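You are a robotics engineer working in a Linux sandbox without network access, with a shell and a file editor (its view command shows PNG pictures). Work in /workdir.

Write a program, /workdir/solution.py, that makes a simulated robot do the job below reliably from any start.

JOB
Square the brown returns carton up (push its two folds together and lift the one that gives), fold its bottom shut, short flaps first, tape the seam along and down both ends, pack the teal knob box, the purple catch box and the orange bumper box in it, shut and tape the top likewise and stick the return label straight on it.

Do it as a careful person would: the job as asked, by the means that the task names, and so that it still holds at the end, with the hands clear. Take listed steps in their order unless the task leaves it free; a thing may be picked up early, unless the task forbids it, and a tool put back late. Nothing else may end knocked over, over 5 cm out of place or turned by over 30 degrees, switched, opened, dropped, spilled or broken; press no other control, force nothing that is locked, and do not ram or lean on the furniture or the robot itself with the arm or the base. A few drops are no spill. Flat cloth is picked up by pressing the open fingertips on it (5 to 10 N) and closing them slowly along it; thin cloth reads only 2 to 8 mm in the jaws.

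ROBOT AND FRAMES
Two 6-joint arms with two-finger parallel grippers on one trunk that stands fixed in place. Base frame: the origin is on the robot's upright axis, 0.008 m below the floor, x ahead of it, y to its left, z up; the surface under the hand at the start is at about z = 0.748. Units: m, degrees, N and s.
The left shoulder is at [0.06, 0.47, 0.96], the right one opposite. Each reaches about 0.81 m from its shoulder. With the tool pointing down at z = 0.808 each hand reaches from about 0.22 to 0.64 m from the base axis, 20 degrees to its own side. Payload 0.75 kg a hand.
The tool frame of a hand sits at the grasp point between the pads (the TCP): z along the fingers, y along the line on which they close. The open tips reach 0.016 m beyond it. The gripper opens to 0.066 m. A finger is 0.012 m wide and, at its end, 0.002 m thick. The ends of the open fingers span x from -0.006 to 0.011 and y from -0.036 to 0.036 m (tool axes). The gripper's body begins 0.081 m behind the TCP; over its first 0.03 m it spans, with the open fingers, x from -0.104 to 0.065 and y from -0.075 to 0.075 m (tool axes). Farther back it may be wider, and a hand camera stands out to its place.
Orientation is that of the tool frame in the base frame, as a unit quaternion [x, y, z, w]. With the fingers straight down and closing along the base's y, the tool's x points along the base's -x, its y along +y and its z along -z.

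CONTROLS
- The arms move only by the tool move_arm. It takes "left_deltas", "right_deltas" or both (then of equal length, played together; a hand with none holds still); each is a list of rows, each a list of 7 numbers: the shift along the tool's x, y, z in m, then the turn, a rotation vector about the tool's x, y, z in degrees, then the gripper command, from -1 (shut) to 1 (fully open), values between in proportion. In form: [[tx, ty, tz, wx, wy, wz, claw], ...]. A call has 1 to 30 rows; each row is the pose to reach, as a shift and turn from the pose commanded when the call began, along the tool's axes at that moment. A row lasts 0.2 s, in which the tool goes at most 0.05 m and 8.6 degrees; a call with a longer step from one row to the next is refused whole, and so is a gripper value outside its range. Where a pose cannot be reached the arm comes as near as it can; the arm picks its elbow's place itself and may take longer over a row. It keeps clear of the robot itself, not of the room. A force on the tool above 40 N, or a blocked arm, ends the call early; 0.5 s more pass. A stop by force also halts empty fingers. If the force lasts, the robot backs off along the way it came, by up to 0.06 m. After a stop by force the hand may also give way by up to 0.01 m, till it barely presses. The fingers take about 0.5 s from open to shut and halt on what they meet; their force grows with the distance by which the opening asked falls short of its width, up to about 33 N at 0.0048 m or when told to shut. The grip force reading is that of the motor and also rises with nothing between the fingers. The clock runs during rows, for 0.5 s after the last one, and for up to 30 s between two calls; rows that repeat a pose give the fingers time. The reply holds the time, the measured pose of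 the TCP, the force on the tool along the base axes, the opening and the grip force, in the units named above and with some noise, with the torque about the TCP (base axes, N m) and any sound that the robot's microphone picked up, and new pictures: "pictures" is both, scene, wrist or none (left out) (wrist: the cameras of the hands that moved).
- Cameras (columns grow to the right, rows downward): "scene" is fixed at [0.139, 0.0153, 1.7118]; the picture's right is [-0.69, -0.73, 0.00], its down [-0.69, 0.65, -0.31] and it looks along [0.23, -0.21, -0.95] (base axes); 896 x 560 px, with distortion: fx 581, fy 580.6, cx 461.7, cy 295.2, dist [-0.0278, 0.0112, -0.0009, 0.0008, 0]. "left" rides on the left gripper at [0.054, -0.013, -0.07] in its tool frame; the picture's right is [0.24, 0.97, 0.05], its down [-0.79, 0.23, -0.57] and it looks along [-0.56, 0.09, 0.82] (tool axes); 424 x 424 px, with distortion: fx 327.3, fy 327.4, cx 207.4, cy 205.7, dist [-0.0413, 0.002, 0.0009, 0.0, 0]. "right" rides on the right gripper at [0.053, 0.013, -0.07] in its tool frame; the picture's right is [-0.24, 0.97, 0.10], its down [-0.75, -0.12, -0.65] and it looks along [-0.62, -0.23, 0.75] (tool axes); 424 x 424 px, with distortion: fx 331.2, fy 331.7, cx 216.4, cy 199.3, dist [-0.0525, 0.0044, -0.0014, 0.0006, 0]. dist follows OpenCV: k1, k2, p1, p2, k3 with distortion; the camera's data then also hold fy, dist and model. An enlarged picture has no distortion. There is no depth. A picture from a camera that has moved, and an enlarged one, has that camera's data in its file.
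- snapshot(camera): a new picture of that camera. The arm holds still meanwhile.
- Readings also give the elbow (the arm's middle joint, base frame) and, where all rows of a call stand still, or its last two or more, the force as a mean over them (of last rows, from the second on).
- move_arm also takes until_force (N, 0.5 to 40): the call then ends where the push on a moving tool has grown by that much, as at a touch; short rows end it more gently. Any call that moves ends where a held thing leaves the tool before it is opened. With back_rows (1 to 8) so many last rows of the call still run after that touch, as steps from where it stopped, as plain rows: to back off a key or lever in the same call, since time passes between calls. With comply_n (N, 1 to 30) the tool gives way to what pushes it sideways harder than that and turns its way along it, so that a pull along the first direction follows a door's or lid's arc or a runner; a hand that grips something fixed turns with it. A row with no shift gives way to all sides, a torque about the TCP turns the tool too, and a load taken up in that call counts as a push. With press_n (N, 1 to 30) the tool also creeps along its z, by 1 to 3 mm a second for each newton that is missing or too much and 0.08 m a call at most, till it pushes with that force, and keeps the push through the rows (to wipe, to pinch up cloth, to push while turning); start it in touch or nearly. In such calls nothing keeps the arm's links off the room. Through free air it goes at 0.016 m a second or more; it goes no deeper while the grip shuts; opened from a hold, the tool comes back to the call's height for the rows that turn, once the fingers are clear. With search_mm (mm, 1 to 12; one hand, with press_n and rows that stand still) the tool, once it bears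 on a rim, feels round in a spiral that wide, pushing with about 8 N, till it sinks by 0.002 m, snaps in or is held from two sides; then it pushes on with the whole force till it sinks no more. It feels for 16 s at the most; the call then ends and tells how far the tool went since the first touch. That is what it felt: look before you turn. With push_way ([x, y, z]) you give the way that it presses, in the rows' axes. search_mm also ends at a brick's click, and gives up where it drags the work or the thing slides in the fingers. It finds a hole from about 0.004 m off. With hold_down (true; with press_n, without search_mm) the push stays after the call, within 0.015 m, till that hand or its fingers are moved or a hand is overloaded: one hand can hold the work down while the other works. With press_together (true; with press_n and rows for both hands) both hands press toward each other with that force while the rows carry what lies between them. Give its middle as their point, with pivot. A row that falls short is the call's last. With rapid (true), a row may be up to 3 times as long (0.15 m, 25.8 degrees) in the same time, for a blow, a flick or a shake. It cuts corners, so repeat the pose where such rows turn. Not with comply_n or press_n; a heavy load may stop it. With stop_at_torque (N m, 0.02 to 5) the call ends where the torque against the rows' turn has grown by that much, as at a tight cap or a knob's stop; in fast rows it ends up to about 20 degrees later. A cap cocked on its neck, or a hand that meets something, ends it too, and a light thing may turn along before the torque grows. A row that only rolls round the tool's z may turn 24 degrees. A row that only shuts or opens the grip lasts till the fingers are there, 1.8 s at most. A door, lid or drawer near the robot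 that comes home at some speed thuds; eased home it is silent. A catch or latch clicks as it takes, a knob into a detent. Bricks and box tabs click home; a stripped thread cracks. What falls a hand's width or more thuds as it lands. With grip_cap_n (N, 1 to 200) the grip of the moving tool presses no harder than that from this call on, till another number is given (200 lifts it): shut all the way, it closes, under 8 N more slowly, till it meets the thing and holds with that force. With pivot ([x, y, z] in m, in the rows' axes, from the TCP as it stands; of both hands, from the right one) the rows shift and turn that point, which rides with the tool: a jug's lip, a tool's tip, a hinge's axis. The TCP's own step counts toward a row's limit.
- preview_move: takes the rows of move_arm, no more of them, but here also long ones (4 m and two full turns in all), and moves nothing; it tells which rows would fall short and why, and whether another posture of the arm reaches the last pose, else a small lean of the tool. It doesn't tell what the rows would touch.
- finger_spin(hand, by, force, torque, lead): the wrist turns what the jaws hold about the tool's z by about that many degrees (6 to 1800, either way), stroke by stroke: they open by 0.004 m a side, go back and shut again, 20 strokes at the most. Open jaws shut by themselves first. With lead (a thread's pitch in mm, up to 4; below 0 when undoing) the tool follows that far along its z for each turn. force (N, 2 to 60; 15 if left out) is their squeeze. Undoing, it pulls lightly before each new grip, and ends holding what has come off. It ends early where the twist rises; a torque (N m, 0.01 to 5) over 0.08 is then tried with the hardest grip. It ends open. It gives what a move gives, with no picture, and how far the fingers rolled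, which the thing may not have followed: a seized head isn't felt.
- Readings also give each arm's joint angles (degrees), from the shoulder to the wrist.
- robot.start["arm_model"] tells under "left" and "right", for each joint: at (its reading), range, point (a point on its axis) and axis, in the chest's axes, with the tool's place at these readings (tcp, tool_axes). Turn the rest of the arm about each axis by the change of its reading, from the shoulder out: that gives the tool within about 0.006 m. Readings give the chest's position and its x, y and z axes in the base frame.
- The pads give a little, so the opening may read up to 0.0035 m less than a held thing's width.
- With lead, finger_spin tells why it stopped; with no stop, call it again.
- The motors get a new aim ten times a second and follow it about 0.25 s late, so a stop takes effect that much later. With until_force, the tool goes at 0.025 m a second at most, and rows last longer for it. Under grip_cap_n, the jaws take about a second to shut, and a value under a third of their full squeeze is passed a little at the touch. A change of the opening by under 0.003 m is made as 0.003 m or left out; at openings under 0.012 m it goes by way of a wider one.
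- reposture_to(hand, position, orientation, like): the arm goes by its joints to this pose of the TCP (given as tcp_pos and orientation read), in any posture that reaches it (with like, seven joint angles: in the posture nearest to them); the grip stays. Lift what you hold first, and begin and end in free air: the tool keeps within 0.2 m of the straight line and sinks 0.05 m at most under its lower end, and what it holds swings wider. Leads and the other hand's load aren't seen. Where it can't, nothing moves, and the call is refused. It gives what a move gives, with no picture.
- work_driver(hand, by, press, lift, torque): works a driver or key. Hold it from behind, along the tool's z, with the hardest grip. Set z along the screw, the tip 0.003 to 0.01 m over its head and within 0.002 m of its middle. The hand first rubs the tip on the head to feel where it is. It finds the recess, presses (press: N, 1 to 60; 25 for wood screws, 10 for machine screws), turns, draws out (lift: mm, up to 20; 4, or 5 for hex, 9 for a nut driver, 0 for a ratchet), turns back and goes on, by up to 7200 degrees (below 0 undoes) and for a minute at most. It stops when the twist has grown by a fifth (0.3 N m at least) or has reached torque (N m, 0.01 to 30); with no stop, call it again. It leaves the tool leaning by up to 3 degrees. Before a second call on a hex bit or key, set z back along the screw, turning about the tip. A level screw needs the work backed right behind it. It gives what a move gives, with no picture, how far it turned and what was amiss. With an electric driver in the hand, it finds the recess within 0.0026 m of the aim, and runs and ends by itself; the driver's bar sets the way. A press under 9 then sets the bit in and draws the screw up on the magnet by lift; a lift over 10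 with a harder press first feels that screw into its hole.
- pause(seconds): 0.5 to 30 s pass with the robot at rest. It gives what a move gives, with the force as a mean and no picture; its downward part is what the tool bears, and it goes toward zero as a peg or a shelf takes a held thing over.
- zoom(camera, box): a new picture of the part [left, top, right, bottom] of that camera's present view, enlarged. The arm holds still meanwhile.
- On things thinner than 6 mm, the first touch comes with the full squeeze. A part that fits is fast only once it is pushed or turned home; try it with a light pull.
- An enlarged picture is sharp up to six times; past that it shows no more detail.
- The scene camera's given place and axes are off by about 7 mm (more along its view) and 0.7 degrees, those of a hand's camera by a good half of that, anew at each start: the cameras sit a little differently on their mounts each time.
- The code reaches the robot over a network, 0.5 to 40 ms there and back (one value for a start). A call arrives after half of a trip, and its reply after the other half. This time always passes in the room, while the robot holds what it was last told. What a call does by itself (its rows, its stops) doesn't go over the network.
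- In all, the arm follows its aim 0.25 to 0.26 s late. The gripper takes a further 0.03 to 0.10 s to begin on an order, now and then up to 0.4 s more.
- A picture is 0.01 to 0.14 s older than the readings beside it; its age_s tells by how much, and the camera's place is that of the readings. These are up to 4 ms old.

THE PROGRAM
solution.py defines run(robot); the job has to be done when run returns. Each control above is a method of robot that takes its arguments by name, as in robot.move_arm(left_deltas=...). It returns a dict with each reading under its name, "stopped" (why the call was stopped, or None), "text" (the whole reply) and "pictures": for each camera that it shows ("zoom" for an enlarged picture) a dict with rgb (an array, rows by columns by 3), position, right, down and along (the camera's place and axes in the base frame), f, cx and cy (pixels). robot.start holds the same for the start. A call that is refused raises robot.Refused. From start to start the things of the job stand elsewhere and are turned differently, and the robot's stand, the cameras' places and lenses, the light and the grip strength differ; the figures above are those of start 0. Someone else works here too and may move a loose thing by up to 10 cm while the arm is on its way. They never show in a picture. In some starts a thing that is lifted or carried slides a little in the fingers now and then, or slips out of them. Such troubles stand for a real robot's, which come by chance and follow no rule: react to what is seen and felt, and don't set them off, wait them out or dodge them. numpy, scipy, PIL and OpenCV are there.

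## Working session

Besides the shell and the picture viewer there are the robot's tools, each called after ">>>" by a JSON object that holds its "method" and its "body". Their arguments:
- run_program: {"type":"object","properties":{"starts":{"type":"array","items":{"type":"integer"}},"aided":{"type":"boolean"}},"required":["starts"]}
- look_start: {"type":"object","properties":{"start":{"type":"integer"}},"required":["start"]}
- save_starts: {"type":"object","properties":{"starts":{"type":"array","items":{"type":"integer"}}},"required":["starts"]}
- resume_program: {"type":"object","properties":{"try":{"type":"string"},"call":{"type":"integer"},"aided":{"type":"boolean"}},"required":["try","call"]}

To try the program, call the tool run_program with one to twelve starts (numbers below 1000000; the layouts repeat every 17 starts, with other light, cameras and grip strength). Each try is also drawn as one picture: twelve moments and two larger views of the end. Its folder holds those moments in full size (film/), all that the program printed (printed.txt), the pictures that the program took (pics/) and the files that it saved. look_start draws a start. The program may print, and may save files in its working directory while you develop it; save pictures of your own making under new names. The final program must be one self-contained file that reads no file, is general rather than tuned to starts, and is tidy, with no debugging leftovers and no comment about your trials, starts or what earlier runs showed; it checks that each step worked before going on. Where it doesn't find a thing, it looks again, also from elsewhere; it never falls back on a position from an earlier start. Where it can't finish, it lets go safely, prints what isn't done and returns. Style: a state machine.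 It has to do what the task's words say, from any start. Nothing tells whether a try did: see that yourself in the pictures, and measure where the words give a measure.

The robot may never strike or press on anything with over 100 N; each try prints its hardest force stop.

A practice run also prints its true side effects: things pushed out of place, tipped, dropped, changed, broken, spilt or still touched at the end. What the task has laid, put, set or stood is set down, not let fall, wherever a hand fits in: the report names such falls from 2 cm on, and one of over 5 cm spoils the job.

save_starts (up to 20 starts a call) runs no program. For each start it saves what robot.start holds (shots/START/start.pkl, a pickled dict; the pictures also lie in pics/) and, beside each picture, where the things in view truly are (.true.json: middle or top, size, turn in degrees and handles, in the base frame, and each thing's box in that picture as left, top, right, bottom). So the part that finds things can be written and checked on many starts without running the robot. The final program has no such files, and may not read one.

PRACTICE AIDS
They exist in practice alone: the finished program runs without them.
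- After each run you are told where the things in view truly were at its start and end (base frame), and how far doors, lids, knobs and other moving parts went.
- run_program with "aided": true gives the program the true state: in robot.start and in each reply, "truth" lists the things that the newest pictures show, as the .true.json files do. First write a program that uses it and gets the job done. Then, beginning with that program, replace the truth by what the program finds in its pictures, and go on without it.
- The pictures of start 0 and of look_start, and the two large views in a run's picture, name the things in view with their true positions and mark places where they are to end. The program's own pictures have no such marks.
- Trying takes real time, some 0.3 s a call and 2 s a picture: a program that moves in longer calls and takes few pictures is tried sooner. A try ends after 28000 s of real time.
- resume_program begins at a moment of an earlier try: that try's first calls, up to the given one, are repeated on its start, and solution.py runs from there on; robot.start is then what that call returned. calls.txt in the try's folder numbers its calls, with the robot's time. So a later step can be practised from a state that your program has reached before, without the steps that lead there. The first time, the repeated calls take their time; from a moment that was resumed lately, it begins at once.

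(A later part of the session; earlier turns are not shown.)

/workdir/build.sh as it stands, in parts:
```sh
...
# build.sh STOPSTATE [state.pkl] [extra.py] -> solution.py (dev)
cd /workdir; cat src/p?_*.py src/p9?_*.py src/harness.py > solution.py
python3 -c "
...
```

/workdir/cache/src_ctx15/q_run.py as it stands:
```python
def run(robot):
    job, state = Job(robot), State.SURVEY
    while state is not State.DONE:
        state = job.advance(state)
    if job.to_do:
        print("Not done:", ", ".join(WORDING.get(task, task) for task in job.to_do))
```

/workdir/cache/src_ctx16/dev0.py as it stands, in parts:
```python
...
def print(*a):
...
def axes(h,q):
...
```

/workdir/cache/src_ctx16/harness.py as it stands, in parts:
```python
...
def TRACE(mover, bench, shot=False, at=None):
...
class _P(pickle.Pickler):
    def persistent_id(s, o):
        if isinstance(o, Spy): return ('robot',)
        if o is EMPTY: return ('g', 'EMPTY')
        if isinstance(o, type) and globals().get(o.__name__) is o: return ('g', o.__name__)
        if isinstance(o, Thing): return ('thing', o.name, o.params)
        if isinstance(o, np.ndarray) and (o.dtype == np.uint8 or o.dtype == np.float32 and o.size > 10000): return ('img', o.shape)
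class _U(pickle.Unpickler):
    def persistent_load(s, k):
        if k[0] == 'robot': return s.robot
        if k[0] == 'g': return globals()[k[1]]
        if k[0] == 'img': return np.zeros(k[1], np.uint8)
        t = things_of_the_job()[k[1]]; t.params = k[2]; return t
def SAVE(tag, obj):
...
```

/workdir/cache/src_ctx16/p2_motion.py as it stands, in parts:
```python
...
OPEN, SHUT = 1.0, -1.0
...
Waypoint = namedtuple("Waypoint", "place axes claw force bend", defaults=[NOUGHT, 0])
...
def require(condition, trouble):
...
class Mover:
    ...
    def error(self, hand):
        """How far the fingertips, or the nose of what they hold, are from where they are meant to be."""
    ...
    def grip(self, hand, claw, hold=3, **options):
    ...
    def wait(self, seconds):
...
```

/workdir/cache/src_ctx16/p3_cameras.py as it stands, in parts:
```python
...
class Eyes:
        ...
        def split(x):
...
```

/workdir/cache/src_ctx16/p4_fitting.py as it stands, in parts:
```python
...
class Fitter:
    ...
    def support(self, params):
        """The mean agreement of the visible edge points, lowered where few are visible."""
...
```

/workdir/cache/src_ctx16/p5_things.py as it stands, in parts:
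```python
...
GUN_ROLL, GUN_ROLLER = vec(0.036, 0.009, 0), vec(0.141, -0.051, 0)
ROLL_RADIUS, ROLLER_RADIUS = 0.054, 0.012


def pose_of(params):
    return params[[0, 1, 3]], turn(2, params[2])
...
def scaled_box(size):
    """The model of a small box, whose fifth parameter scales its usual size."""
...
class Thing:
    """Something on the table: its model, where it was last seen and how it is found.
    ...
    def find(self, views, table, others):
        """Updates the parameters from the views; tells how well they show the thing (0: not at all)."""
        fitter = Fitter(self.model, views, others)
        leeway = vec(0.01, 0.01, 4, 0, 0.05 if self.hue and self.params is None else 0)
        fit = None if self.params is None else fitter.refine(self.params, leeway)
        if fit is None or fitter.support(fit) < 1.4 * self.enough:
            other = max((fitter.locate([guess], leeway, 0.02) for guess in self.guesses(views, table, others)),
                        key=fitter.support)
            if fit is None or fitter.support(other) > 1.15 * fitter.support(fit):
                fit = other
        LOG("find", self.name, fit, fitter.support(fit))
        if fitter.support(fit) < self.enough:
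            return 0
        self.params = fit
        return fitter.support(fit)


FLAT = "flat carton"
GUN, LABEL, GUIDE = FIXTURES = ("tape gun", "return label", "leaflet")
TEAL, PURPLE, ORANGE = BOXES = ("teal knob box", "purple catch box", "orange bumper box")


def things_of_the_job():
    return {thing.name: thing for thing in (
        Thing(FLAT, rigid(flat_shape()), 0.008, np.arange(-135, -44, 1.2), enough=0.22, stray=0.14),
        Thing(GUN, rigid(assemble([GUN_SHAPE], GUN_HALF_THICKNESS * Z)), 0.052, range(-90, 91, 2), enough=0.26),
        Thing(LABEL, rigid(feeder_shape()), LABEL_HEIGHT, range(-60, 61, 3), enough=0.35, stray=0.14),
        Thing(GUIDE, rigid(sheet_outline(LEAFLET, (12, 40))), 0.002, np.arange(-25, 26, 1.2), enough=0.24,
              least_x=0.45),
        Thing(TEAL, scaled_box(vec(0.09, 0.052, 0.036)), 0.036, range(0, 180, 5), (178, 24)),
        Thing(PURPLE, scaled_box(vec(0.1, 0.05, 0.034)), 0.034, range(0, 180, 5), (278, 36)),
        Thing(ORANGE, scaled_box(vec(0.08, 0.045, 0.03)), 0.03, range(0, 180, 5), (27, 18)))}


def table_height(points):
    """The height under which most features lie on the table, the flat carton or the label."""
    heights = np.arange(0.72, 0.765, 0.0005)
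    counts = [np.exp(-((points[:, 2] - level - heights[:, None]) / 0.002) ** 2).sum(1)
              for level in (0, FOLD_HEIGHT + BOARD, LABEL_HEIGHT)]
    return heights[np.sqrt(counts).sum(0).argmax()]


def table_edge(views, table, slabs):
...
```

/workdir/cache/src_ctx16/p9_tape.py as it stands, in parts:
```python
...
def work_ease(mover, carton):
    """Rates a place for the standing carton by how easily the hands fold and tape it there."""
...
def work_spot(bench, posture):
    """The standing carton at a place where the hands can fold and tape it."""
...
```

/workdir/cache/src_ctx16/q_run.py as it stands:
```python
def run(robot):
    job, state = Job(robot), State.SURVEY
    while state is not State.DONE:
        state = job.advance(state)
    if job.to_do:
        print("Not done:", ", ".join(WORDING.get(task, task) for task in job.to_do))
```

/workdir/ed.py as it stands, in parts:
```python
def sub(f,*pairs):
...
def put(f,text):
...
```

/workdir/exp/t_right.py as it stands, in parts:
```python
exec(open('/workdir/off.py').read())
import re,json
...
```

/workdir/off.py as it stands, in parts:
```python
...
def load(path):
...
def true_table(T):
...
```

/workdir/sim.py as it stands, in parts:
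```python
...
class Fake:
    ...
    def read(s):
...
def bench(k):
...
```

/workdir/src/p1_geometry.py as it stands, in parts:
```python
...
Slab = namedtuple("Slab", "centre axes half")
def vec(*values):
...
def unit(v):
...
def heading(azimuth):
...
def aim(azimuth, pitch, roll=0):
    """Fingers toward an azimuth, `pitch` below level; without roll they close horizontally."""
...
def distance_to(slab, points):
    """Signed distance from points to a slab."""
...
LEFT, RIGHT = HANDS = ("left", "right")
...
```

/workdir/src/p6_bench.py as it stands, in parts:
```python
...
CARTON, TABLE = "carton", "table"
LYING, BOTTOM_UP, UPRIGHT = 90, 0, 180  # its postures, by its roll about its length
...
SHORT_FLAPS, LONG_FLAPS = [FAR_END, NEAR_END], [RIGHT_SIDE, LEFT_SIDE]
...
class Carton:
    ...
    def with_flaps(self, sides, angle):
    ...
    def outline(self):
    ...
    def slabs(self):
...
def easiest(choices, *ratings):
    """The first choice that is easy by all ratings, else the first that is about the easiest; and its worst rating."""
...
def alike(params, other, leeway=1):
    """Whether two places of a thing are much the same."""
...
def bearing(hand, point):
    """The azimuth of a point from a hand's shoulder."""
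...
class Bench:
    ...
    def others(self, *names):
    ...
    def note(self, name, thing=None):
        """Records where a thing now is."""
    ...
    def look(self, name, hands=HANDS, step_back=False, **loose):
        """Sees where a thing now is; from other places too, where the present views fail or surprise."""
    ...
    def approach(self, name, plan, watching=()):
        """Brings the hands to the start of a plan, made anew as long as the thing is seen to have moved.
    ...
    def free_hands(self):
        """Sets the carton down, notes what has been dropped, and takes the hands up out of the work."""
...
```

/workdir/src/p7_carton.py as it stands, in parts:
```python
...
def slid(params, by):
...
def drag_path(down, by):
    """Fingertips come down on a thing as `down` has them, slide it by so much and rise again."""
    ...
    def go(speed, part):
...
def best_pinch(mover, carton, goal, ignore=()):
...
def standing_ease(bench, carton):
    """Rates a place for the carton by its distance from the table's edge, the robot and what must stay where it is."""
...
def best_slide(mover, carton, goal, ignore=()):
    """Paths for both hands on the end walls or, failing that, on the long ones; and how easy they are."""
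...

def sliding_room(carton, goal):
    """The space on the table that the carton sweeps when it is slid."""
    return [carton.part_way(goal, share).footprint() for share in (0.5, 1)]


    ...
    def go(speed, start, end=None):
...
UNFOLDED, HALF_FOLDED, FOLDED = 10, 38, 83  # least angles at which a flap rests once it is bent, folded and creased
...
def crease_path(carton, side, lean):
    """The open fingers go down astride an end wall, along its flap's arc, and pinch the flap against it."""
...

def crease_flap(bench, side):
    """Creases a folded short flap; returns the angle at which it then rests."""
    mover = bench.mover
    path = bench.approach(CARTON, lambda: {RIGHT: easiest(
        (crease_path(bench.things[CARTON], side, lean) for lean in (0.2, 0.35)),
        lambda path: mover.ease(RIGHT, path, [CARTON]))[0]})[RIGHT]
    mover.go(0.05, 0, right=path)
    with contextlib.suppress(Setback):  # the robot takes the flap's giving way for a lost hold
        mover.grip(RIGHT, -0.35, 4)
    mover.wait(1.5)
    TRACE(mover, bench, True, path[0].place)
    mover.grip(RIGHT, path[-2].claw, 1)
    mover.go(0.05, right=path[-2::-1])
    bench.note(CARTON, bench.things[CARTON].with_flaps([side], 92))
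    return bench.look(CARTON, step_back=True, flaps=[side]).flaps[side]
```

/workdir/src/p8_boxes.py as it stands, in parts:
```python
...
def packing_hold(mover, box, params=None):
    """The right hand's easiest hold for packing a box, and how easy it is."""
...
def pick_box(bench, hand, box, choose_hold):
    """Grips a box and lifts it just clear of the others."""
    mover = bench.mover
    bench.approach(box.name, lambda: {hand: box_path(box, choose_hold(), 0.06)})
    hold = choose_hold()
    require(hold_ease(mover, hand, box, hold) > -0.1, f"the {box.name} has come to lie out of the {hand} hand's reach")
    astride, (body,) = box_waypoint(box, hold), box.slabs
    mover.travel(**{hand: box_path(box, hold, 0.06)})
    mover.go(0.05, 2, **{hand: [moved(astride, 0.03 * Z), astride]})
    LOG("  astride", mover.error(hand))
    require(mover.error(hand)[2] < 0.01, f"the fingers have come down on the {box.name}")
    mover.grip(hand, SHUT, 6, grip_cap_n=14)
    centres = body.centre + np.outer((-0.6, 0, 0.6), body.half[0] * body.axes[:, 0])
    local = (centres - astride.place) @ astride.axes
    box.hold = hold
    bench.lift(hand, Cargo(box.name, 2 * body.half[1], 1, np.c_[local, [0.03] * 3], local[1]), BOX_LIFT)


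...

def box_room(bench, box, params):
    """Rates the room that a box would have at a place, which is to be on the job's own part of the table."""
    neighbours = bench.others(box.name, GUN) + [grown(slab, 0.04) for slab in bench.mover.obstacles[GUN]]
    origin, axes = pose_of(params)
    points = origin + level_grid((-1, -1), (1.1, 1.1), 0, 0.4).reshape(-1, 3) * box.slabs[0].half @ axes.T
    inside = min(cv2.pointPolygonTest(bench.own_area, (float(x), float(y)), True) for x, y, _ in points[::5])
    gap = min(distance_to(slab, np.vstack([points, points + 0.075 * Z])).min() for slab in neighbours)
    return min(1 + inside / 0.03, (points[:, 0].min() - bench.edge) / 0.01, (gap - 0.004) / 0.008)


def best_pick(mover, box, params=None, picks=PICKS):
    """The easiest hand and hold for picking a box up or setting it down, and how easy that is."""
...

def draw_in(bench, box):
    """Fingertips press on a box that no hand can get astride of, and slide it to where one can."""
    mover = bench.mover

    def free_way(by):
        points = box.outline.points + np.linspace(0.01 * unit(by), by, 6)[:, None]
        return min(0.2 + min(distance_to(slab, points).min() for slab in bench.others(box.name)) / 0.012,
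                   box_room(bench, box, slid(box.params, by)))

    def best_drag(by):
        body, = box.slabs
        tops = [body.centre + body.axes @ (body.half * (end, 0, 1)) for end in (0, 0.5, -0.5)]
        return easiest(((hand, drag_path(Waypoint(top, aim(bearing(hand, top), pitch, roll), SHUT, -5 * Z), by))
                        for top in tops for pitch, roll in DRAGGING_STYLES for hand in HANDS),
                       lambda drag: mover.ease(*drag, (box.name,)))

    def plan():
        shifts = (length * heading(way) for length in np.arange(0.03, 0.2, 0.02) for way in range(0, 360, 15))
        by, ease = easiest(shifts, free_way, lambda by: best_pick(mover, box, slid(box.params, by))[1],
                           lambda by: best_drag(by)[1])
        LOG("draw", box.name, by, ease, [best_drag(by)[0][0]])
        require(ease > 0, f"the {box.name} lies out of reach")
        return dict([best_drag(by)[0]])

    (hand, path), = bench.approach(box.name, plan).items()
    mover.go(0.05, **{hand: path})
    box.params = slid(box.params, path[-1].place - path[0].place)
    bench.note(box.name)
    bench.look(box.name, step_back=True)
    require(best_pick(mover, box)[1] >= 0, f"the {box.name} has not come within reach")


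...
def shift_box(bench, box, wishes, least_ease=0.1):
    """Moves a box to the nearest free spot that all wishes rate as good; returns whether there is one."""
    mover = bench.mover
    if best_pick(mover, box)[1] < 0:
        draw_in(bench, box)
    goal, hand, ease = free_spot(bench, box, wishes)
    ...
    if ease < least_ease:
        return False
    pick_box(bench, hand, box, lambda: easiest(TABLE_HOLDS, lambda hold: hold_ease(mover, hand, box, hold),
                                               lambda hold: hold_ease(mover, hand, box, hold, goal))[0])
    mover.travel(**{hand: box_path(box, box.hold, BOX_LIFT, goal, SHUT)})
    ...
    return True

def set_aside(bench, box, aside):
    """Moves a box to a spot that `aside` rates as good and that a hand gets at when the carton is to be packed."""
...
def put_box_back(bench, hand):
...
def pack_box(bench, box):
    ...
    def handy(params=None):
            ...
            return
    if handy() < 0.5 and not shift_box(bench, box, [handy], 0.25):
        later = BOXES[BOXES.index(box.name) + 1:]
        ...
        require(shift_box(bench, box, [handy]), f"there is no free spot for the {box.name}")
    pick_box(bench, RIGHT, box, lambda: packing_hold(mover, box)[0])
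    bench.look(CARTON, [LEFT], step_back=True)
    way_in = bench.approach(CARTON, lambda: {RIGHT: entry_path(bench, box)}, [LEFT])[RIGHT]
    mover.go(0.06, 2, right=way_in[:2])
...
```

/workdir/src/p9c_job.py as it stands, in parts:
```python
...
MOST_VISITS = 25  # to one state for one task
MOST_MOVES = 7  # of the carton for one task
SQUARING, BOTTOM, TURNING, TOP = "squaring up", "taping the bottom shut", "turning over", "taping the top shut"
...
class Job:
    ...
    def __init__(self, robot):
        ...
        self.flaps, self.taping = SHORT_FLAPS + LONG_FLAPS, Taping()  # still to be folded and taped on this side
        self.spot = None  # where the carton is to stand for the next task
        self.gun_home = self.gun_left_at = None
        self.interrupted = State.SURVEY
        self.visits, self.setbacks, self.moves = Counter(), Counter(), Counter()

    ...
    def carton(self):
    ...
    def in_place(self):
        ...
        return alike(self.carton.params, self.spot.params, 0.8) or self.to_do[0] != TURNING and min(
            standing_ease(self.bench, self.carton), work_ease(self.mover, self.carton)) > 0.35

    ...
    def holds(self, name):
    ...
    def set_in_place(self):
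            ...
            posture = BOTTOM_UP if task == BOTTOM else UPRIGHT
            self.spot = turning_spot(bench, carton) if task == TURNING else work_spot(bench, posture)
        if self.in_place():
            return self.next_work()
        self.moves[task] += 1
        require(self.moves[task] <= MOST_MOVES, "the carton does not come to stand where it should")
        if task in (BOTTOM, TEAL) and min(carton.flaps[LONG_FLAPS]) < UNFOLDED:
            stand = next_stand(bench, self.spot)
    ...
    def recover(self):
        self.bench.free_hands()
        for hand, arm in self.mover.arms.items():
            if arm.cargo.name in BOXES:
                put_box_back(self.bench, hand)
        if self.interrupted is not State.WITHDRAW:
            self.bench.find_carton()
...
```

```bash
cd /workdir && sed -n '/^        return fitter.support(fit)$/,/^def things_of_the_job/p' src/p5*.py; cat > _e.py <<'EOF'
from ed import *
sub('p5', '''        return fitter.support(fit)

''', '''        return fitter.support(fit)


class Box(Thing):
    """A small box. Its face tells which of its length, width and thickness run along its x, y and z."""

    def __init__(self, name, size, hue):
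        super().__init__(name, scaled_box(size), size[2], range(0, 180, 5), hue)
        self.size, self.face = size, BROAD_FACE

    def rest_on(self, face):
        self.face, self.model, self.top = face, scaled_box(self.size[list(face)]), self.size[face[2]]

    def find(self, views, table, others):
        """Unless it is plainly seen on the face that it was on, it may have tumbled onto another."""
        face, params = self.face, self.params
        best = super().find(views, table, others), face, self.params
        for other in FACES:
            if other != face and best[0] < 1.3 * self.enough:
                self.rest_on(other)
                self.params = params
                if (support := super().find(views, table, others)) > 1.15 * max(best[0], self.enough):
                    best = support, other, self.params
        support, face, self.params = best
        self.rest_on(face)
        return support

''',
"        Thing(TEAL, scaled_box(vec(0.09, 0.052, 0.036)), 0.036, range(0, 180, 5), (178, 24)),", "        Box(TEAL, vec(0.09, 0.052, 0.036), (178, 24)),",
"        Thing(PURPLE, scaled_box(vec(0.1, 0.05, 0.034)), 0.034, range(0, 180, 5), (278, 36)),", "        Box(PURPLE, vec(0.1, 0.05, 0.034), (278, 36)),",
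"        Thing(ORANGE, scaled_box(vec(0.08, 0.045, 0.03)), 0.03, range(0, 180, 5), (27, 18)))}", "        Box(ORANGE, vec(0.08, 0.045, 0.03), (27, 18)))}",
"ROLL_RADIUS, ROLLER_RADIUS = 0.054, 0.012\n", "ROLL_RADIUS, ROLLER_RADIUS = 0.054, 0.012\n\nBROAD_FACE, *_ = FACES = (0, 1, 2), (0, 2, 1), (1, 2, 0)  # that a small box may rest on\n")
sub('src/harness.py', "return ('thing', o.name, o.params)", "return ('thing', o.name, o.params, getattr(o, 'face', None))",
"t.params = k[2]; return t", "t.params = k[2]; k[3:] and k[3] and t.rest_on(k[3]); return t")
EOF
./B NONE; cat > exp/t_face.py <<'EOF'
exec(open('/workdir/off.py').read())
import multiprocessing as mp
def LOG(*a):
    if a[0]=='find': S.append(round(a[3],2))
def one(p):
    global S
    S=[]; V,T,x=load(p); name=[n for n in BOXES if n.split()[0] in p][0]; t=things_of_the_job()[name]; t.params=x['thing']; t0=time.time()
    table=min(x['thing'][3],true_table(T)+0.003) if len(T)>3 and 0 else x['thing'][3]
    s=t.find(V,table,[Slab(*s) for s in x['others']]); tr=T.get(name,{}).get('centre',[0,0,0])
    return len(S)>1 and f"{p[5:]} {S} {t.face} err {np.round((t.slabs[0].centre-tr)*1000)} {time.time()-t0:.0f}s"
P=sorted(sum([glob.glob(f'runs/{os.environ["RUNS"]}/look_*_{c}.pkl') for c in('teal','purple','orange')],[])); print(len(P))
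with mp.Pool(2) as pool:
    for r in pool.imap(one,P):
        if r: print(r,flush=True)
EOF
export OMP_NUM_THREADS=1 OPENBLAS_NUM_THREADS=1; RUNS='101*' timeout 550 python3 - < exp/t_face.py | sed 's/np.float..//g; s/[()]//g'
```

```text
        return fitter.support(fit)


FLAT = "flat carton"
GUN, LABEL, GUIDE = FIXTURES = ("tape gun", "return label", "leaflet")
TEAL, PURPLE, ORANGE = BOXES = ("teal knob box", "purple catch box", "orange bumper box")


def things_of_the_job():
built
154
101_start611/look_522_orange.pkl [0.41, 0.19, 0.39] 0, 1, 2 err [-3.  1. -3.] 3s
101_start617/look_042_teal.pkl [0.39, 0.22, 0.17] 0, 1, 2 err [3. 0. 5.] 3s
101_start617/look_046_teal.pkl [0.49, 0.29, 0.23] 0, 1, 2 err [5. 4. 5.] 3s
101_start617/look_348_teal.pkl [0.38, 0.27, 0.21] 0, 1, 2 err [5. 4. 5.] 3s
101_start617/look_352_teal.pkl [0.5, 0.3, 0.22] 0, 1, 2 err [5. 4. 5.] 4s
101_start617/look_390_purple.pkl [0.48, 0.26, 0.2] 0, 1, 2 err [-1.  4.  5.] 3s
101_start617/look_427_purple.pkl [0.21, 0.57] 0, 2, 1 err [-2.  2. 11.] 2s
101_start617/look_431_purple.pkl [0.22, 0.58] 0, 2, 1 err [-2.  2. 11.] 2s
101_start617/look_435_purple.pkl [0.23, 0.57] 0, 2, 1 err [-2.  2. 11.] 2s
101_start620/look_455_purple.pkl [0.52, 0.27, 0.25] 0, 1, 2 err [-2.  1. -1.] 3s
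101_start627/look_428_purple.pkl [0.3, 0.25, 0.37] 0, 1, 2 err [-46. -63. -36.] 3s
101_start627/look_432_purple.pkl [0.16, 0.22, 0.6] 1, 2, 0 err [-3. -7. -1.] 3s
101_start627/look_436_purple.pkl [0.17, 0.25, 0.59] 1, 2, 0 err [-3. -7. -1.] 3s
101_start627/look_440_purple.pkl [0.15, 0.23, 0.56] 1, 2, 0 err [-3. -6. -1.] 4s
101_start627/look_455_purple.pkl [0.26, 0.26, 0.42] 0, 1, 2 err [-47. -65. -36.] 3s
101_start627/look_459_purple.pkl [0.18, 0.19, 0.63] 1, 2, 0 err [-3. -7. -1.] 3s
101_start627/look_463_purple.pkl [0.19, 0.25, 0.63] 1, 2, 0 err [-3. -7. -1.] 3s
101_start627/look_467_purple.pkl [0.14, 0.21, 0.59] 1, 2, 0 err [-3. -7. -1.] 3s
101_start627/look_482_purple.pkl [0.3, 0.26, 0.42] 0, 1, 2 err [-48. -66. -36.] 3s
101_start627/look_486_purple.pkl [0.16, 0.21, 0.61] 1, 2, 0 err [-3. -6. -1.] 3s
101_start627/look_490_purple.pkl [0.17, 0.23, 0.62] 1, 2, 0 err [-3. -7. -1.] 3s
101_start627/look_494_purple.pkl [0.16, 0.21, 0.58] 1, 2, 0 err [-3. -6. -1.] 3s
101_start627/look_509_purple.pkl [0.36, 0.26, 0.43] 0, 1, 2 err [-48. -66. -36.] 3s
101_start627/look_513_purple.pkl [0.16, 0.17, 0.61] 1, 2, 0 err [-3. -7. -1.] 4s
101_start627/look_517_purple.pkl [0.19, 0.17, 0.6] 1, 2, 0 err [-3. -7. -1.] 3s
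101_start627/look_521_purple.pkl [0.16, 0.21, 0.59] 1, 2, 0 err [-3. -6. -1.] 4s
101_start627/look_536_purple.pkl [0.31, 0.27, 0.43] 0, 1, 2 err [-48. -66. -36.] 3s
101_start627/look_540_purple.pkl [0.17, 0.17, 0.61] 1, 2, 0 err [-3. -6. -1.] 3s
101_start627/look_544_purple.pkl [0.18, 0.17, 0.62] 1, 2, 0 err [-3. -6. -1.] 3s
101_start627/look_548_purple.pkl [0.24, 0.22, 0.6] 1, 2, 0 err [-3. -6. -1.] 3s
101_start627/look_563_purple.pkl [0.33, 0.24, 0.38] 0, 1, 2 err [-48. -66. -36.] 3s
101_start627/look_567_purple.pkl [0.13, 0.23, 0.62] 1, 2, 0 err [-3. -6. -1.] 3s
101_start627/look_571_purple.pkl [0.19, 0.17, 0.61] 1, 2, 0 err [-3. -6. -1.] 3s
101_start627/look_575_purple.pkl [0.15, 0.16, 0.6] 1, 2, 0 err [-3. -6. -1.] 3s
```

```bash
cd /workdir && cat > _e.py <<'EOF'
from ed import *
sub('p8', '''def box_room(bench, box, params):
    """Rates the room that a box would have at a place, which is to be on the job's own part of the table."""''',
'''def box_room(bench, box, params, tipped=False):
    """Rates the room that a box would have at a place, which is to be on the job's own part of the table."""
    half = box.slabs[0].half[[0, 2, 1] if tipped else [0, 1, 2]]''',
"* box.slabs[0].half @ axes.T", "* half @ axes.T",
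"np.outer((-0.6, 0, 0.6), body.half[0] * body.axes[:, 0])", "np.outer((-0.6, 0, 0.6), (body.half * body.axes)[:, body.half.argmax()])")
put('p8', '''
def draw_in(bench, box):
    """Fingertips press on a box that no hand can get astride of, and slide it to where one can."""
    mover = bench.mover

    def free_way(by):
        points = box.outline.points + np.linspace(0.01 * unit(by), by, 6)[:, None]
        return min(0.2 + min(distance_to(slab, points).min() for slab in bench.others(box.name)) / 0.012,
                   box_room(bench, box, slid(box.params, by)))

    def drag(by):
        body, = box.slabs
        return best_drag(mover, box, [body.centre + body.axes @ (body.half * (x, 0, 1)) for x in (0, 0.5, -0.5)], by)

    def plan():
        shifts = (length * heading(way) for length in np.arange(0.03, 0.2, 0.02) for way in range(0, 360, 15))
        by, ease = easiest(shifts, free_way, lambda by: best_pick(mover, box, slid(box.params, by))[1],
                           lambda by: drag(by)[1])
        LOG("draw", box.name, by, ease, [*drag(by)[0]])
        require(ease > 0, f"the {box.name} lies out of reach")
        return drag(by)[0]

    (hand, path), = bench.approach(box.name, plan).items()
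    mover.go(0.05, **{hand: path})
    box.params = slid(box.params, path[-1].place - path[0].place)
    bench.note(box.name)
    bench.look(box.name, step_back=True)
    require(best_pick(mover, box)[1] >= 0, f"the {box.name} has not come within reach")
''')
sub('p8', "def draw_in(bench, box):", '''def best_drag(mover, box, tops, by):
    """The easiest way for a hand to press on one of some points of a box and draw it along; and how easy that is."""
    (hand, path), ease = easiest(
        ((hand, drag_path(Waypoint(top, aim(bearing(hand, top), pitch, roll), SHUT, -5 * Z), by))
         for top in tops for pitch, roll in DRAGGING_STYLES for hand in HANDS),
        lambda drag: mover.ease(*drag, (box.name,)))
    return {hand: path}, ease


def draw_in(bench, box):''',
"def set_aside(bench, box, aside):", '''def lay_flat(bench, box):
    """Tips a box that stands on an end or a side onto a broad face, at a spot with room for that."""
    _, thick, high = box.slabs[0].half

    def drag(params, way):
        return best_drag(bench.mover, box, [pose_of(params)[0] + 2 * high * Z + 0.3 * thick * way], 0.045 * way)

    def best_way(params):
        return easiest((heading(params[2] + side) for side in (90, -90)),
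                       lambda way: box_room(bench, box, slid(params, (thick + high + 0.01) * way), tipped=True),
                       lambda way: drag(params, way)[1])

    require(best_way(box.params)[1] > 0.4 or shift_box(bench, box, [lambda params: best_way(params)[1]]),
            f"there is no room to lay the {box.name} flat")
    bench.mover.go(0.04, **bench.approach(box.name, lambda: drag(box.params, best_way(box.params)[0])[0]))
    require(bench.look(box.name, step_back=True).face == BROAD_FACE, f"the {box.name} has not tipped over")


def set_aside(bench, box, aside):''',
'''    if handy() < 0.5 and not''', '''    if box.face != BROAD_FACE:
        lay_flat(bench, box)
    if handy() < 0.5 and not''',
'''    pick_box(bench, RIGHT, box, lambda: packing_hold(mover, box)[0])
''', '''    pick_box(bench, RIGHT, box, lambda: packing_hold(mover, box)[0])
    require(box.face == BROAD_FACE, f"the {box.name} does not lie flat in the hand")
''')
sub('p9c', '''        self.bench.free_hands()
        for hand, arm in self.mover.arms.items():
            if arm.cargo.name in BOXES:
                put_box_back(self.bench, hand)
''', '''        carried = {hand: arm.cargo.name for hand, arm in self.mover.arms.items() if arm.cargo.name in BOXES}
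        self.bench.free_hands()
        for hand, name in carried.items():
            if self.holds(name):
                put_box_back(self.bench, hand)
            with contextlib.suppress(Setback):  # it may have fallen into the carton
                self.bench.look(name, step_back=True)
''',
'''            standing_ease(self.bench, self.carton), work_ease(self.mover, self.carton)) > 0.35''',
'''            standing_ease(self.bench, self.carton), work_ease(self.mover, self.carton)) > enough''',
'''            return False
        return alike(''', '''            return False
        enough = min(0.35, 0.45 - 0.08 * self.moves)
        return alike(''',
'''        self.visits, self.setbacks, self.moves = Counter(), Counter(), Counter()''', '''        self.visits, self.setbacks = Counter(), Counter()''',
"        self.spot = None  # where the carton is to stand for the next task\n", "        self.spot, self.moves = None, 0  # where the carton is to stand for the next task; its moves toward there\n",
'''work_spot(bench, posture)
''', '''work_spot(bench, posture)
            self.moves = 0
''',
"        self.moves[task] += 1\n        require(self.moves[task] <= MOST_MOVES", "        self.moves += 1\n        require(self.moves <= MOST_MOVES",
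"MOST_MOVES = 7  # of the carton for one task", "MOST_MOVES = 9  # of the carton toward one spot",
"        if task in (BOTTOM, TEAL) and min(carton.flaps[LONG_FLAPS]) < UNFOLDED:", "        if task in (BOTTOM, TEAL) and not better_slid(self.mover, carton, self.spot):")
sub('p7', "def sliding_room(carton, goal):", '''def better_slid(mover, carton, goal):
    """Whether the empty carton cannot well be carried to a place by a flap, and is stiff enough to be slid there."""
    if min(carton.flaps[LONG_FLAPS]) >= UNFOLDED:
        return True
    braced = carton.posture == UPRIGHT or max(carton.flaps) > FOLDED
    return braced and best_pinch(mover, carton, goal, BOXES)[1] <= 0.1 < best_slide(mover, carton, goal, BOXES)[1]


def sliding_room(carton, goal):''',
'''    mover.go(0.05, 0, right=path)
    with contextlib''', '''    mover.go(0.05, 0, right=path[:5])
    while mover.error(RIGHT)[2] < 0.012 and mover.arms[RIGHT].claw > path[-1].claw:
        pass
    with contextlib''')
put('p7', '''
def crease_flap(bench, side):
    """Creases a folded short flap; returns the angle at which it then rests."""
    mover = bench.mover
    path = bench.approach(CARTON, lambda: {RIGHT: easiest(
        (crease_path(bench.things[CARTON], side, lean) for lean in (0.2, 0.35)),
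        lambda path: mover.ease(RIGHT, path, [CARTON]))[0]})[RIGHT]
    mover.go(0.05, 0, right=path[:-1])
    LOG("  crease", mover.error(RIGHT))
    if mover.error(RIGHT)[2] < 0.012:  # else the flap has met a box
        mover.go(0.05, 0, right=path[-1:])
    with contextlib.suppress(Setback):  # the robot takes the flap's giving way for a lost hold
        mover.grip(RIGHT, -0.35, 4)
    mover.wait(1.5)
    TRACE(mover, bench, True, path[0].place)
    mover.grip(RIGHT, path[-2].claw, 1)
    mover.go(0.05, right=path[-2::-1])
    bench.note(CARTON, bench.things[CARTON].with_flaps([side], 92))
    return bench.look(CARTON, step_back=True, flaps=[side]).flaps[side]
''')
EOF
./B NONE; grep -h -B3 -A3 "crease_flap<" runs/101_start620/log.txt | cut -c1-150; ls runs/101_start627/state_3[5-8]* runs/101_start523/state_2[5-7]*; grep -c . runs/101_start627/calls.txt; sed -n '371,373p' runs/101_start627/calls.txt | cut -c1-100
```

```text
built
[528 1016] ==== STATE CREASE_SHORT
[532 1025] carton (0.362 -0.168 -35 0.749 90 51 0.615 -1.275 -0.700) 0.315 | BB=90 FB=90 RB=90 RT=51 [0.408, -0.107, 0.801] y-35.0 t90
[533 1032]   !! {'stopped': 'stopped in row 19 (right hand): the held thing left the tool; the commanded pose is now the measured one', 'stopped in ro
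[533 1032] FAIL go<crease_flap<crease_short Setback('the move was stopped: stopped in row 19 (right hand): the held thing left the tool; the commanded
[534 1032] T | BB=90 FB=90 LB=90 RB=90 RT=155 [0.41, -0.107, 0.801] y-35.0 t90
[534 1032] PRINT Setback in CREASE_SHORT: the move was stopped: stopped in row 19 (right hand): the held thing left the tool; the commanded pose is no
[534 1032] ==== STATE RECOVER
runs/101_start523/state_255.pkl
runs/101_start523/state_271.pkl
runs/101_start627/state_359.pkl
runs/101_start627/state_372.pkl
runs/101_start627/state_382.pkl
runs/101_start627/state_385.pkl
583
371 725.3 s move_arm
372 725.3 s zoom
373 726.1 s reposture_to
```

```bash
cd /workdir && cat > exp/x.py <<'EOF'
_R = RESTORE
def RESTORE(robot):
    tag, job = _R(robot); job.moves = 1; return tag, job
EOF
./B FOLD_LONG runs/101_start627/state_372.pkl exp/x.py
```

```text
built
```

>>> {"method": "resume_program", "body": {"try": "101_start627", "call": 372, "aided": true}}

```text
start 627: the program ran to its end; ended at 1148 s after 231 calls; force stops 0; side effects: none; picture: runs/102_start627/film.png
truly, at the start (base frame, m): brown returns carton middle [0.355, -0.208, 0.735], turned -88.0 degrees; teal knob box middle [0.283, -0.061, 0.752], turned -6.0 degrees; brown returns carton inside top [0.311, -0.21, 0.812], turned -88.0 degrees; purple catch box middle [0.351, 0.067, 0.751], turned 96.0 degrees; orange bumper box middle [0.232, 0.035, 0.749], turned 102.0 degrees; return label middle [0.474, 0.025, 0.808], turned -88.0 degrees; brown returns carton back wall middle [0.359, -0.358, 0.744], turned to 178.0 degrees (shut 90.0, open 0.0); brown returns carton back top flap middle [0.448, -0.356, 0.744], turned to 0.0 degrees (shut 90.0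, open 0.0); label feeder middle [0.5, 0.025, 0.771], turned -88.0 degrees; brown returns carton back bottom flap middle [0.27, -0.361, 0.744], turned to 0.0 degrees (shut 90.0, open 0.0); door panel middle [0.4, 0.201, 0.748], turned 2.0 degrees; door panel middle [0.26, 0.189, 0.748], turned 2.0 degrees; brown returns carton front top flap middle [0.444, -0.206, 0.735], turned to 0.0 degrees (shut 90.0, open 0.0); brown returns carton left wall middle [0.354, -0.173, 0.742], turned to 2.0 degrees (shut 90.0, open 0.0); brown returns carton left top flap middle [0.439, -0.171, 0.742], turned to 0.0 degrees (shut 90.0, open 0.0); brown returns carton front bottom flap middle [0.266, -0.211, 0.735], turned to 0.0 degrees (shut 90.0, open 0.0)
truly, at the end (base frame, m): brown returns carton middle [0.42, -0.094, 0.786], turned -36.0 degrees; teal knob box middle [0.407, -0.153, 0.758], turned -126.0 degrees; brown returns carton inside top [0.375, -0.156, 0.741], turned -36.0 degrees; purple catch box middle [0.358, -0.124, 0.758], turned -126.0 degrees; orange bumper box middle [0.389, -0.133, 0.792], turned 56.0 degrees; return label middle [0.474, 0.025, 0.808], turned -89.0 degrees; brown returns carton back top flap middle [0.333, -0.221, 0.875], turned to -0.5 degrees (shut 90.0, open 0.0); brown returns carton right top flap middle [0.436, -0.201, 0.83], turned to 93.5 degrees (shut 90.0, open 0.0); brown returns carton back wall middle [0.333, -0.221, 0.786], turned to 91.5 degrees (shut 90.0, open 0.0); door panel middle [0.26, 0.189, 0.748], turned 2.0 degrees; brown returns carton front top flap middle [0.419, -0.094, 0.875], turned to 1.3 degrees (shut 90.0, open 0.0); brown returns carton left top flap middle [0.317, -0.113, 0.838], turned to 82.1 degrees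 (shut 90.0, open 0.0); brown returns carton right wall middle [0.467, -0.223, 0.786], turned to 88.5 degrees (shut 90.0, open 0.0); door panel middle [0.4, 0.201, 0.748], turned 2.0 degrees; plain stile middle [0.367, 0.292, 0.743], turned -178.0 degrees; red tape gun middle [0.38, -0.567, 0.762], turned 34.0 degrees
truly, parts that move: brown returns carton back wall turns from 90 (shut) to 0 (open) degrees: 178 at the start, 45 to 178 on the way, 91.5 at the end; brown returns carton back top flap turns from 90 (shut) to 0 (open) degrees: 0 at the start, -4.5 to 13.7 on the way, -0.5 at the end; brown returns carton back bottom flap turns from 90 (shut) to 0 (open) degrees: 0 at the start, -3.6 to 90.5 on the way, 90.1 at the end; brown returns carton front top flap turns from 90 (shut) to 0 (open) degrees: 0 at the start, -1.3 to 6.2 on the way, 1.3 at the end; brown returns carton left wall turns from 90 (shut) to 0 (open) degrees: 2 at the start, 2 to 135 on the way, 88.5 at the end; brown returns carton left top flap turns from 90 (shut) to 0 (open) degrees: 0 at the start, -4.7 to 137 on the way, 82.1 at the end; brown returns carton front bottom flap turns from 90 (shut) to 0 (open) degrees: 0 at the start, 0 to 90.6 on the way, 90.1 at the end; brown returns carton left bottom flap turns from 90 (shut) to 0 (open) degrees: 0 at the start, 0 to 163 on the way, 89.8 at the end
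```

```bash
cd /workdir && grep -v "STATE\|PRINT\|carton (\| T \[" runs/102_start627/log.txt | cut -c1-150 | head -60
```

```text
[382 735] find purple catch box (0.407 -0.308 49 0.731 1.051) 0.258 | [0.401, -0.318, 0.786] -19.0
[382 735] find purple catch box (0.321 -0.616 38 0.731 1.051) 0.275 | [0.401, -0.318, 0.786] -19.0
[382 735] find purple catch box (0.399 -0.325 58 0.731 1.051) 0.626 | [0.401, -0.318, 0.786] -19.0
[390 752] find purple catch box (0.399 -0.324 59 0.731 1.051) 0.57 | [0.401, -0.318, 0.786] -19.0
[396 766] find purple catch box (0.580 -0.382 91 0.731 1.051) 0.212 | [0.336, -0.285, 0.751] 153.0
[396 766] find purple catch box (0.334 -0.291 152 0.731 1.051) 0.696 | [0.336, -0.285, 0.751] 153.0
[396 766] shift purple catch box (-0.000 -0.030 30 0 0) 0.647 ['right']
[400 781] find purple catch box (0.334 -0.290 153 0.731 1.051) 0.742 | [0.336, -0.285, 0.751] 153.0
[402 785]   astride (-0.001 -0.000 -0.001)
[411 799] find purple catch box (0.333 -0.323 183 0.731 1.051) 0.647 | [0.336, -0.318, 0.751] -177.0
[414 802] find purple catch box (0.333 -0.323 182 0.731 1.051) 0.738 | [0.336, -0.318, 0.751] -177.0
[416 806]   astride (-0.002 0.001 -0.000)
[422 818]   !! {'stopped': 'stopped in row 5 (right hand): the held thing left the tool; the commanded pose is now the measured one', 'stopped in row 
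[422 818] FAIL travel<approach<pack_box<pack Setback('the move was stopped: stopped in row 5 (right hand): the held thing left the tool; the commanded
[423 818] T | BB=90 FB=90 RB=90 [0.423, -0.099, 0.786] y-35.0 t90
[433 829] find purple catch box (0.347 -0.382 8 0.731 1.051) 0.604 | [0.35, -0.376, 0.751] -172.0
[441 846] find purple catch box (0.347 -0.382 8 0.731 1.051) 0.674 | [0.35, -0.376, 0.751] -172.0
[443 852]   astride (-0.001 0.001 -0.001)
[461 886] shift orange bumper box (0.030 0.000 0 0 0) 1 ['left']
[466 899] find orange bumper box (0.233 0.032 102 0.731 1.044) 0.571 | [0.232, 0.035, 0.749] 102.0
[468 904]   astride (-0.002 0.002 -0.000)
[477 914] find orange bumper box (0.266 0.032 102 0.731 1.044) 0.558 | [0.264, 0.036, 0.749] 103.0
[482 929] find orange bumper box (0.343 0.051 97 0.731 1.044) 0.31 | [0.355, 0.059, 0.749] 97.0
[482 929] find orange bumper box (0.284 0.164 0.736 0.731 1.044) 0.238 | [0.355, 0.059, 0.749] 97.0
[482 929] find orange bumper box (0.387 0.108 0.331 0.731 1.044) 0.264 | [0.355, 0.059, 0.749] 97.0
[486 936] find orange bumper box (0.357 0.054 97 0.731 1.044) 0.629 | [0.355, 0.059, 0.749] 97.0
[490 945] find orange bumper box (0.357 0.054 97 0.731 1.044) 0.535 | [0.355, 0.059, 0.749] 97.0
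[490 945] find orange bumper box (0.350 0.060 95 0.731 1.044) 0.257 | [0.355, 0.059, 0.749] 97.0
[490 945] find orange bumper box (0.354 0.061 97 0.731 1.044) 0.14 | [0.355, 0.059, 0.749] 97.0
[490 945] FAIL pick_box<pack_box<pack Setback("the orange bumper box has come to lie out of the right hand's reach")
[491 945] T | FB=90 LB=90 LW=88 [0.422, -0.096, 0.786] y-35.0 t90
[502 960] shift orange bumper box (-0.015 0.015 -30 0 0) 0.739 ['left']
[506 972] find orange bumper box (0.357 0.054 97 0.731 1.044) 0.693 | [0.355, 0.059, 0.749] 97.0
[508 976]   astride (-0.002 0.001 -0.002)
[517 988] find orange bumper box (0.342 0.067 67 0.731 1.044) 0.651 | [0.34, 0.071, 0.749] 68.0
[522 1000] find orange bumper box (0.342 0.066 67 0.731 1.044) 0.781 | [0.34, 0.071, 0.749] 68.0
[524 1004]   astride (-0.003 -0.003 -0.006)
[546 1043]   hover (0.001 -0.002 -0.001) -1
[562 1072]   crease (0.003 0.000 0.004)
[564 1074]   !! {'stopped': 'stopped in row 2 (right hand): the held thing left the tool; the commanded pose is now the measured one', 'stopped in row
[577 1099]   hover (0.002 0.001 0.005) -1
[593 1129]   crease (0.005 0.005 0.010)
[603 1148] TODO ['taping the top shut', 'return label']
```

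```bash
cd /workdir && ls && cat B && cat wrap.py | head -30 && cat final.py && wc -l src/*
```

```text
B
DR
DRY
F
FAILS
G
L
P
PIC
PP
R
S
T
TC
TT
__pycache__
_e.py
build.sh
cache
dry.py
dry.sh
dry2.py
ed.py
exp
final.py
gen.py
last.sh
mk.sh
mont.py
off.py
pics
runs
shots
sim.py
solution.py
src
start0
v
wrap.py
#!/bin/bash
cd /workdir; (python3 _e.py && echo > _e.py && ./build.sh "$@" && echo built) || echo "broken (" > solution.py
import glob,ast,io,tokenize,re
for f in sorted(glob.glob('/workdir/src/p[0-9]*.py')):
    s0=s=open(f).read(); skip=set()
    while True:
        L=s.split('\n'); long=[i for i,l in enumerate(L) if len(l)>120 and l not in skip and not re.match(r' *(LOG|DUMP|TRACE)\(',l)]
        if not long: break
        i=long[0]; l=L[i]; stack=[]; cands=[]; prev=None
        for t in tokenize.generate_tokens(io.StringIO(s).readline):
            if t.start[0]>i+1: break
            if t.start[0]==i+1 and stack and t.type not in (tokenize.NL,tokenize.COMMENT) and l[:t.start[1]].strip():
                pen=0 if t.string=='for' else 0.2 if prev.string==',' else 0.5 if t.string in('if','and','or','else') else 0.9 if t.string in '+-' and l[t.end[1]]==' ' else None
                a,b=l[:t.start[1]].rstrip(),' '*stack[-1]+l[t.start[1]:]
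                if pen is not None and len(a)<=120 and len(b)<=120 and not re.search(r'\bfor [\w, *]*$',a): cands.append((len(stack)+pen+stack[-1]/40+(len(b.strip())<12)*0.3-len(a)/1000,a,b))
            if t.string in ('(','[','{') and t.type==tokenize.OP: stack.append(t.end[1])
            if t.string in (')',']','}') and t.type==tokenize.OP: stack.pop()
            prev=t
        if cands and len(min(cands)[2])-len(min(cands)[2].lstrip())<=52: L[i:i+1]=min(cands)[1:]; s='\n'.join(L)
        else: skip.add(l); print(f[13:16],l)
    assert ast.dump(ast.parse(s))==ast.dump(ast.parse(s0)); open(f,'w').write(s)
"build the final solution.py from src/"
import glob,re,ast,collections
s=''.join(open(f).read().rstrip('\n')+'\n\n\n' for f in sorted(glob.glob('/workdir/src/p?_*.py'))+sorted(glob.glob('/workdir/src/p9?_*.py'))+['/workdir/src/q_run.py']).rstrip('\n')+'\n'
s=re.sub(r'^ *(LOG|DUMP|TRACE|SPOT)\(.*\n','',s,flags=re.M)
assert not re.search(r'\b(LOG|DUMP|TRACE|SPOT|SAVE|truth)\b',s)
tree=ast.parse(s); open('/workdir/solution.py','w').write(s); open('/workdir/cache/final_solution.py','w').write(s)
words=collections.Counter(re.findall(r'\w+',s))
for n in ast.walk(tree):
    if isinstance(n,(ast.FunctionDef,ast.ClassDef)) and words[n.name]<2 and not words[n.name.upper()] and n.name!='run': print('unused def',n.name)
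    if isinstance(n,ast.Name) and isinstance(n.ctx,ast.Store) and words[n.id]<2: print('unused name',n.id)
    if isinstance(n,ast.Attribute) and isinstance(n.ctx,ast.Store) and words[n.attr]<2: print('unused attr',n.attr)
    if isinstance(n,ast.alias) and words[(n.asname or n.name)]<2: print('unused import',n.name)
    if isinstance(n,ast.FunctionDef):
        loads={m.id for m in ast.walk(n) if isinstance(m,ast.Name) and isinstance(m.ctx,ast.Load)}
        for v in {m.id for m in ast.walk(n) if isinstance(m,ast.Name) and isinstance(m.ctx,ast.Store)}|{a.arg for a in n.args.args}:
            if v not in loads and v not in ('_','self'): print('unused local',n.name,v)
L=s.splitlines(); print(len(L),'lines; over 130:',[i+1 for i,l in enumerate(L) if len(l)>130])
   156 src/dev0.py
    86 src/harness.py
     0 src/log.txt
   220 src/p1_geometry.py
   395 src/p2_motion.py
   210 src/p3_cameras.py
   157 src/p4_fitting.py
   224 src/p5_things.py
   367 src/p6_bench.py
   572 src/p7_carton.py
   271 src/p8_boxes.py
   286 src/p9_tape.py
   119 src/p9b_label.py
   263 src/p9c_job.py
     6 src/q_run.py
  3332 total
```

```bash
cd /workdir && ./B NONE && python3 wrap.py && ./B NONE && export OMP_NUM_THREADS=1 OPENBLAS_NUM_THREADS=1; cd /workdir; nproc; nohup python3 - "list(range(17))+list(range(100,140))" < dry2.py > cache/mc30.txt 2>&1 &
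sleep 5; cd /workdir; cat dry2.py | head -80
```

```text
built
built
1
# dry2.py LIST: kinematic dry run with setbacks handled; on odd layouts a box is moved by someone
exec(open('/workdir/sim.py').read())
import traceback, multiprocessing as mp
def SPOT(*a): pass
def sighted_grip(b,g): return g
def LOG(*a):
    if a[0]=='shift': OUT.append(f's{a[1][0]}{a[3]:.1f}{a[4][0][0]}')
    elif a[0]=='draw': OUT.append(f'DRAW{a[1][0]}{a[3]:.1f}{a[4][0][0]}')
_go=Mover.go
def go(m,speed=0.12,hold=1,**P):
    for h,p in P.items():
        ig=(FLAT,TABLE,CARTON,'unknown')+{'TAKE_GUN':(GUN,),'RETURN_GUN':(GUN,),'TAKE_LABEL':(LABEL,),'PACK':BOXES,'MAKE_ROOM':BOXES,'SET_IN_PLACE':BOXES,'TURN_OVER':BOXES,'RECOVER':BOXES}.get(state.name,())
        e=m.ease(h,p,ig)
        if e<W.get(h,(-0.15,))[0]: W[h]=(e,why(m,h,p,ig))
    _go(m,speed,hold,**P)
Mover.go=go
_pick=pick_box
def pick_box(bench,hand,box,ch):
    global N
    N-=1
    if N==0:
        for _ in range(200):
            p=box.params+np.r_[R.uniform(0.04,0.1)*heading(R.uniform(0,360))[:2],R.uniform(-25,25),0,0]; P=box.model(p).points
            if P[:,0].min()>bench.edge and min(distance_to(s,P).min() for s in bench.others(box.name)+bench.mover.obstacles['unknown'])>0.008 and all(distance_to(s,p[[0,1,3]])>0.02 for s in bench.others(box.name)) and (CARTON not in bench.things or distance_to(bench.things[CARTON].footprint(),P).min()>0):
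                box.params=p; bench.note(box.name); raise Setback('moved')
    _pick(bench,hand,box,ch)
def one(k):
    global OUT,W,state,N,R
    OUT=[]; W={}; R=np.random.default_rng(k); N=R.integers(1,5) if k%2 and k>99 else -1
    b=bench(k); job=Job.__new__(Job); job.__init__(Fake()); job.mover,job.bench=b.mover,b; r=b.mover.robot; job.gun_home=job.gun_left_at=b.things[GUN].params; state=State.MAKE_ROOM; t0=time.time(); IM=[plot(b,title=f'{k}')]; n=0
    while state!=State.DONE and n<3:
        try:
            job.visits[job.step(state)]+=1; assert job.visits[job.step(state)]<25
            new=getattr(job,state.name.lower())()
        except Exception as e:
            n+=str(e)!='moved'; OUT.append('moved' if str(e)=='moved' else f'[{state.name} '+'<'.join(f.name for f in traceback.extract_tb(e.__traceback__)[-2:1:-1])+f' {e}]')
            with contextlib.redirect_stdout(None): new=job.set_back(state,e)
        r.warn+=[w[1] for w in W.values()]; W.clear()
        if r.warn: OUT.append(f'{state.name}{r.warn[:3]}'); r.warn=[]
        if state.name in('MAKE_ROOM','SET_IN_PLACE','PACK') and (plot(b)[30:]!=IM[-1][30:]).mean()>0.01: IM.append(plot(b,title=f'{k} {state.name} {job.to_do[0]}'))
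        state=new
    IM=IM[:1]+IM[1:][-4:]+[plot(b,title=f'{k} end')]; IM+=[IM[0]*0+255]*(-len(IM)%3); cv2.imwrite(f'v/lay{k}.png',np.vstack([np.hstack([i[:,60:560] for i in IM[j:j+3]]) for j in range(0,len(IM),3)]))
    O=[o for o,p in zip(OUT,['']+OUT) if o!=p]
    return f"{k} {'FAIL' if job.to_do else 'ok'} cpu{time.time()-t0:.0f} "+' '.join(O)
with mp.Pool(2) as P:
    for r in P.imap(one,eval(sys.argv[1])): print(r,flush=True)
```

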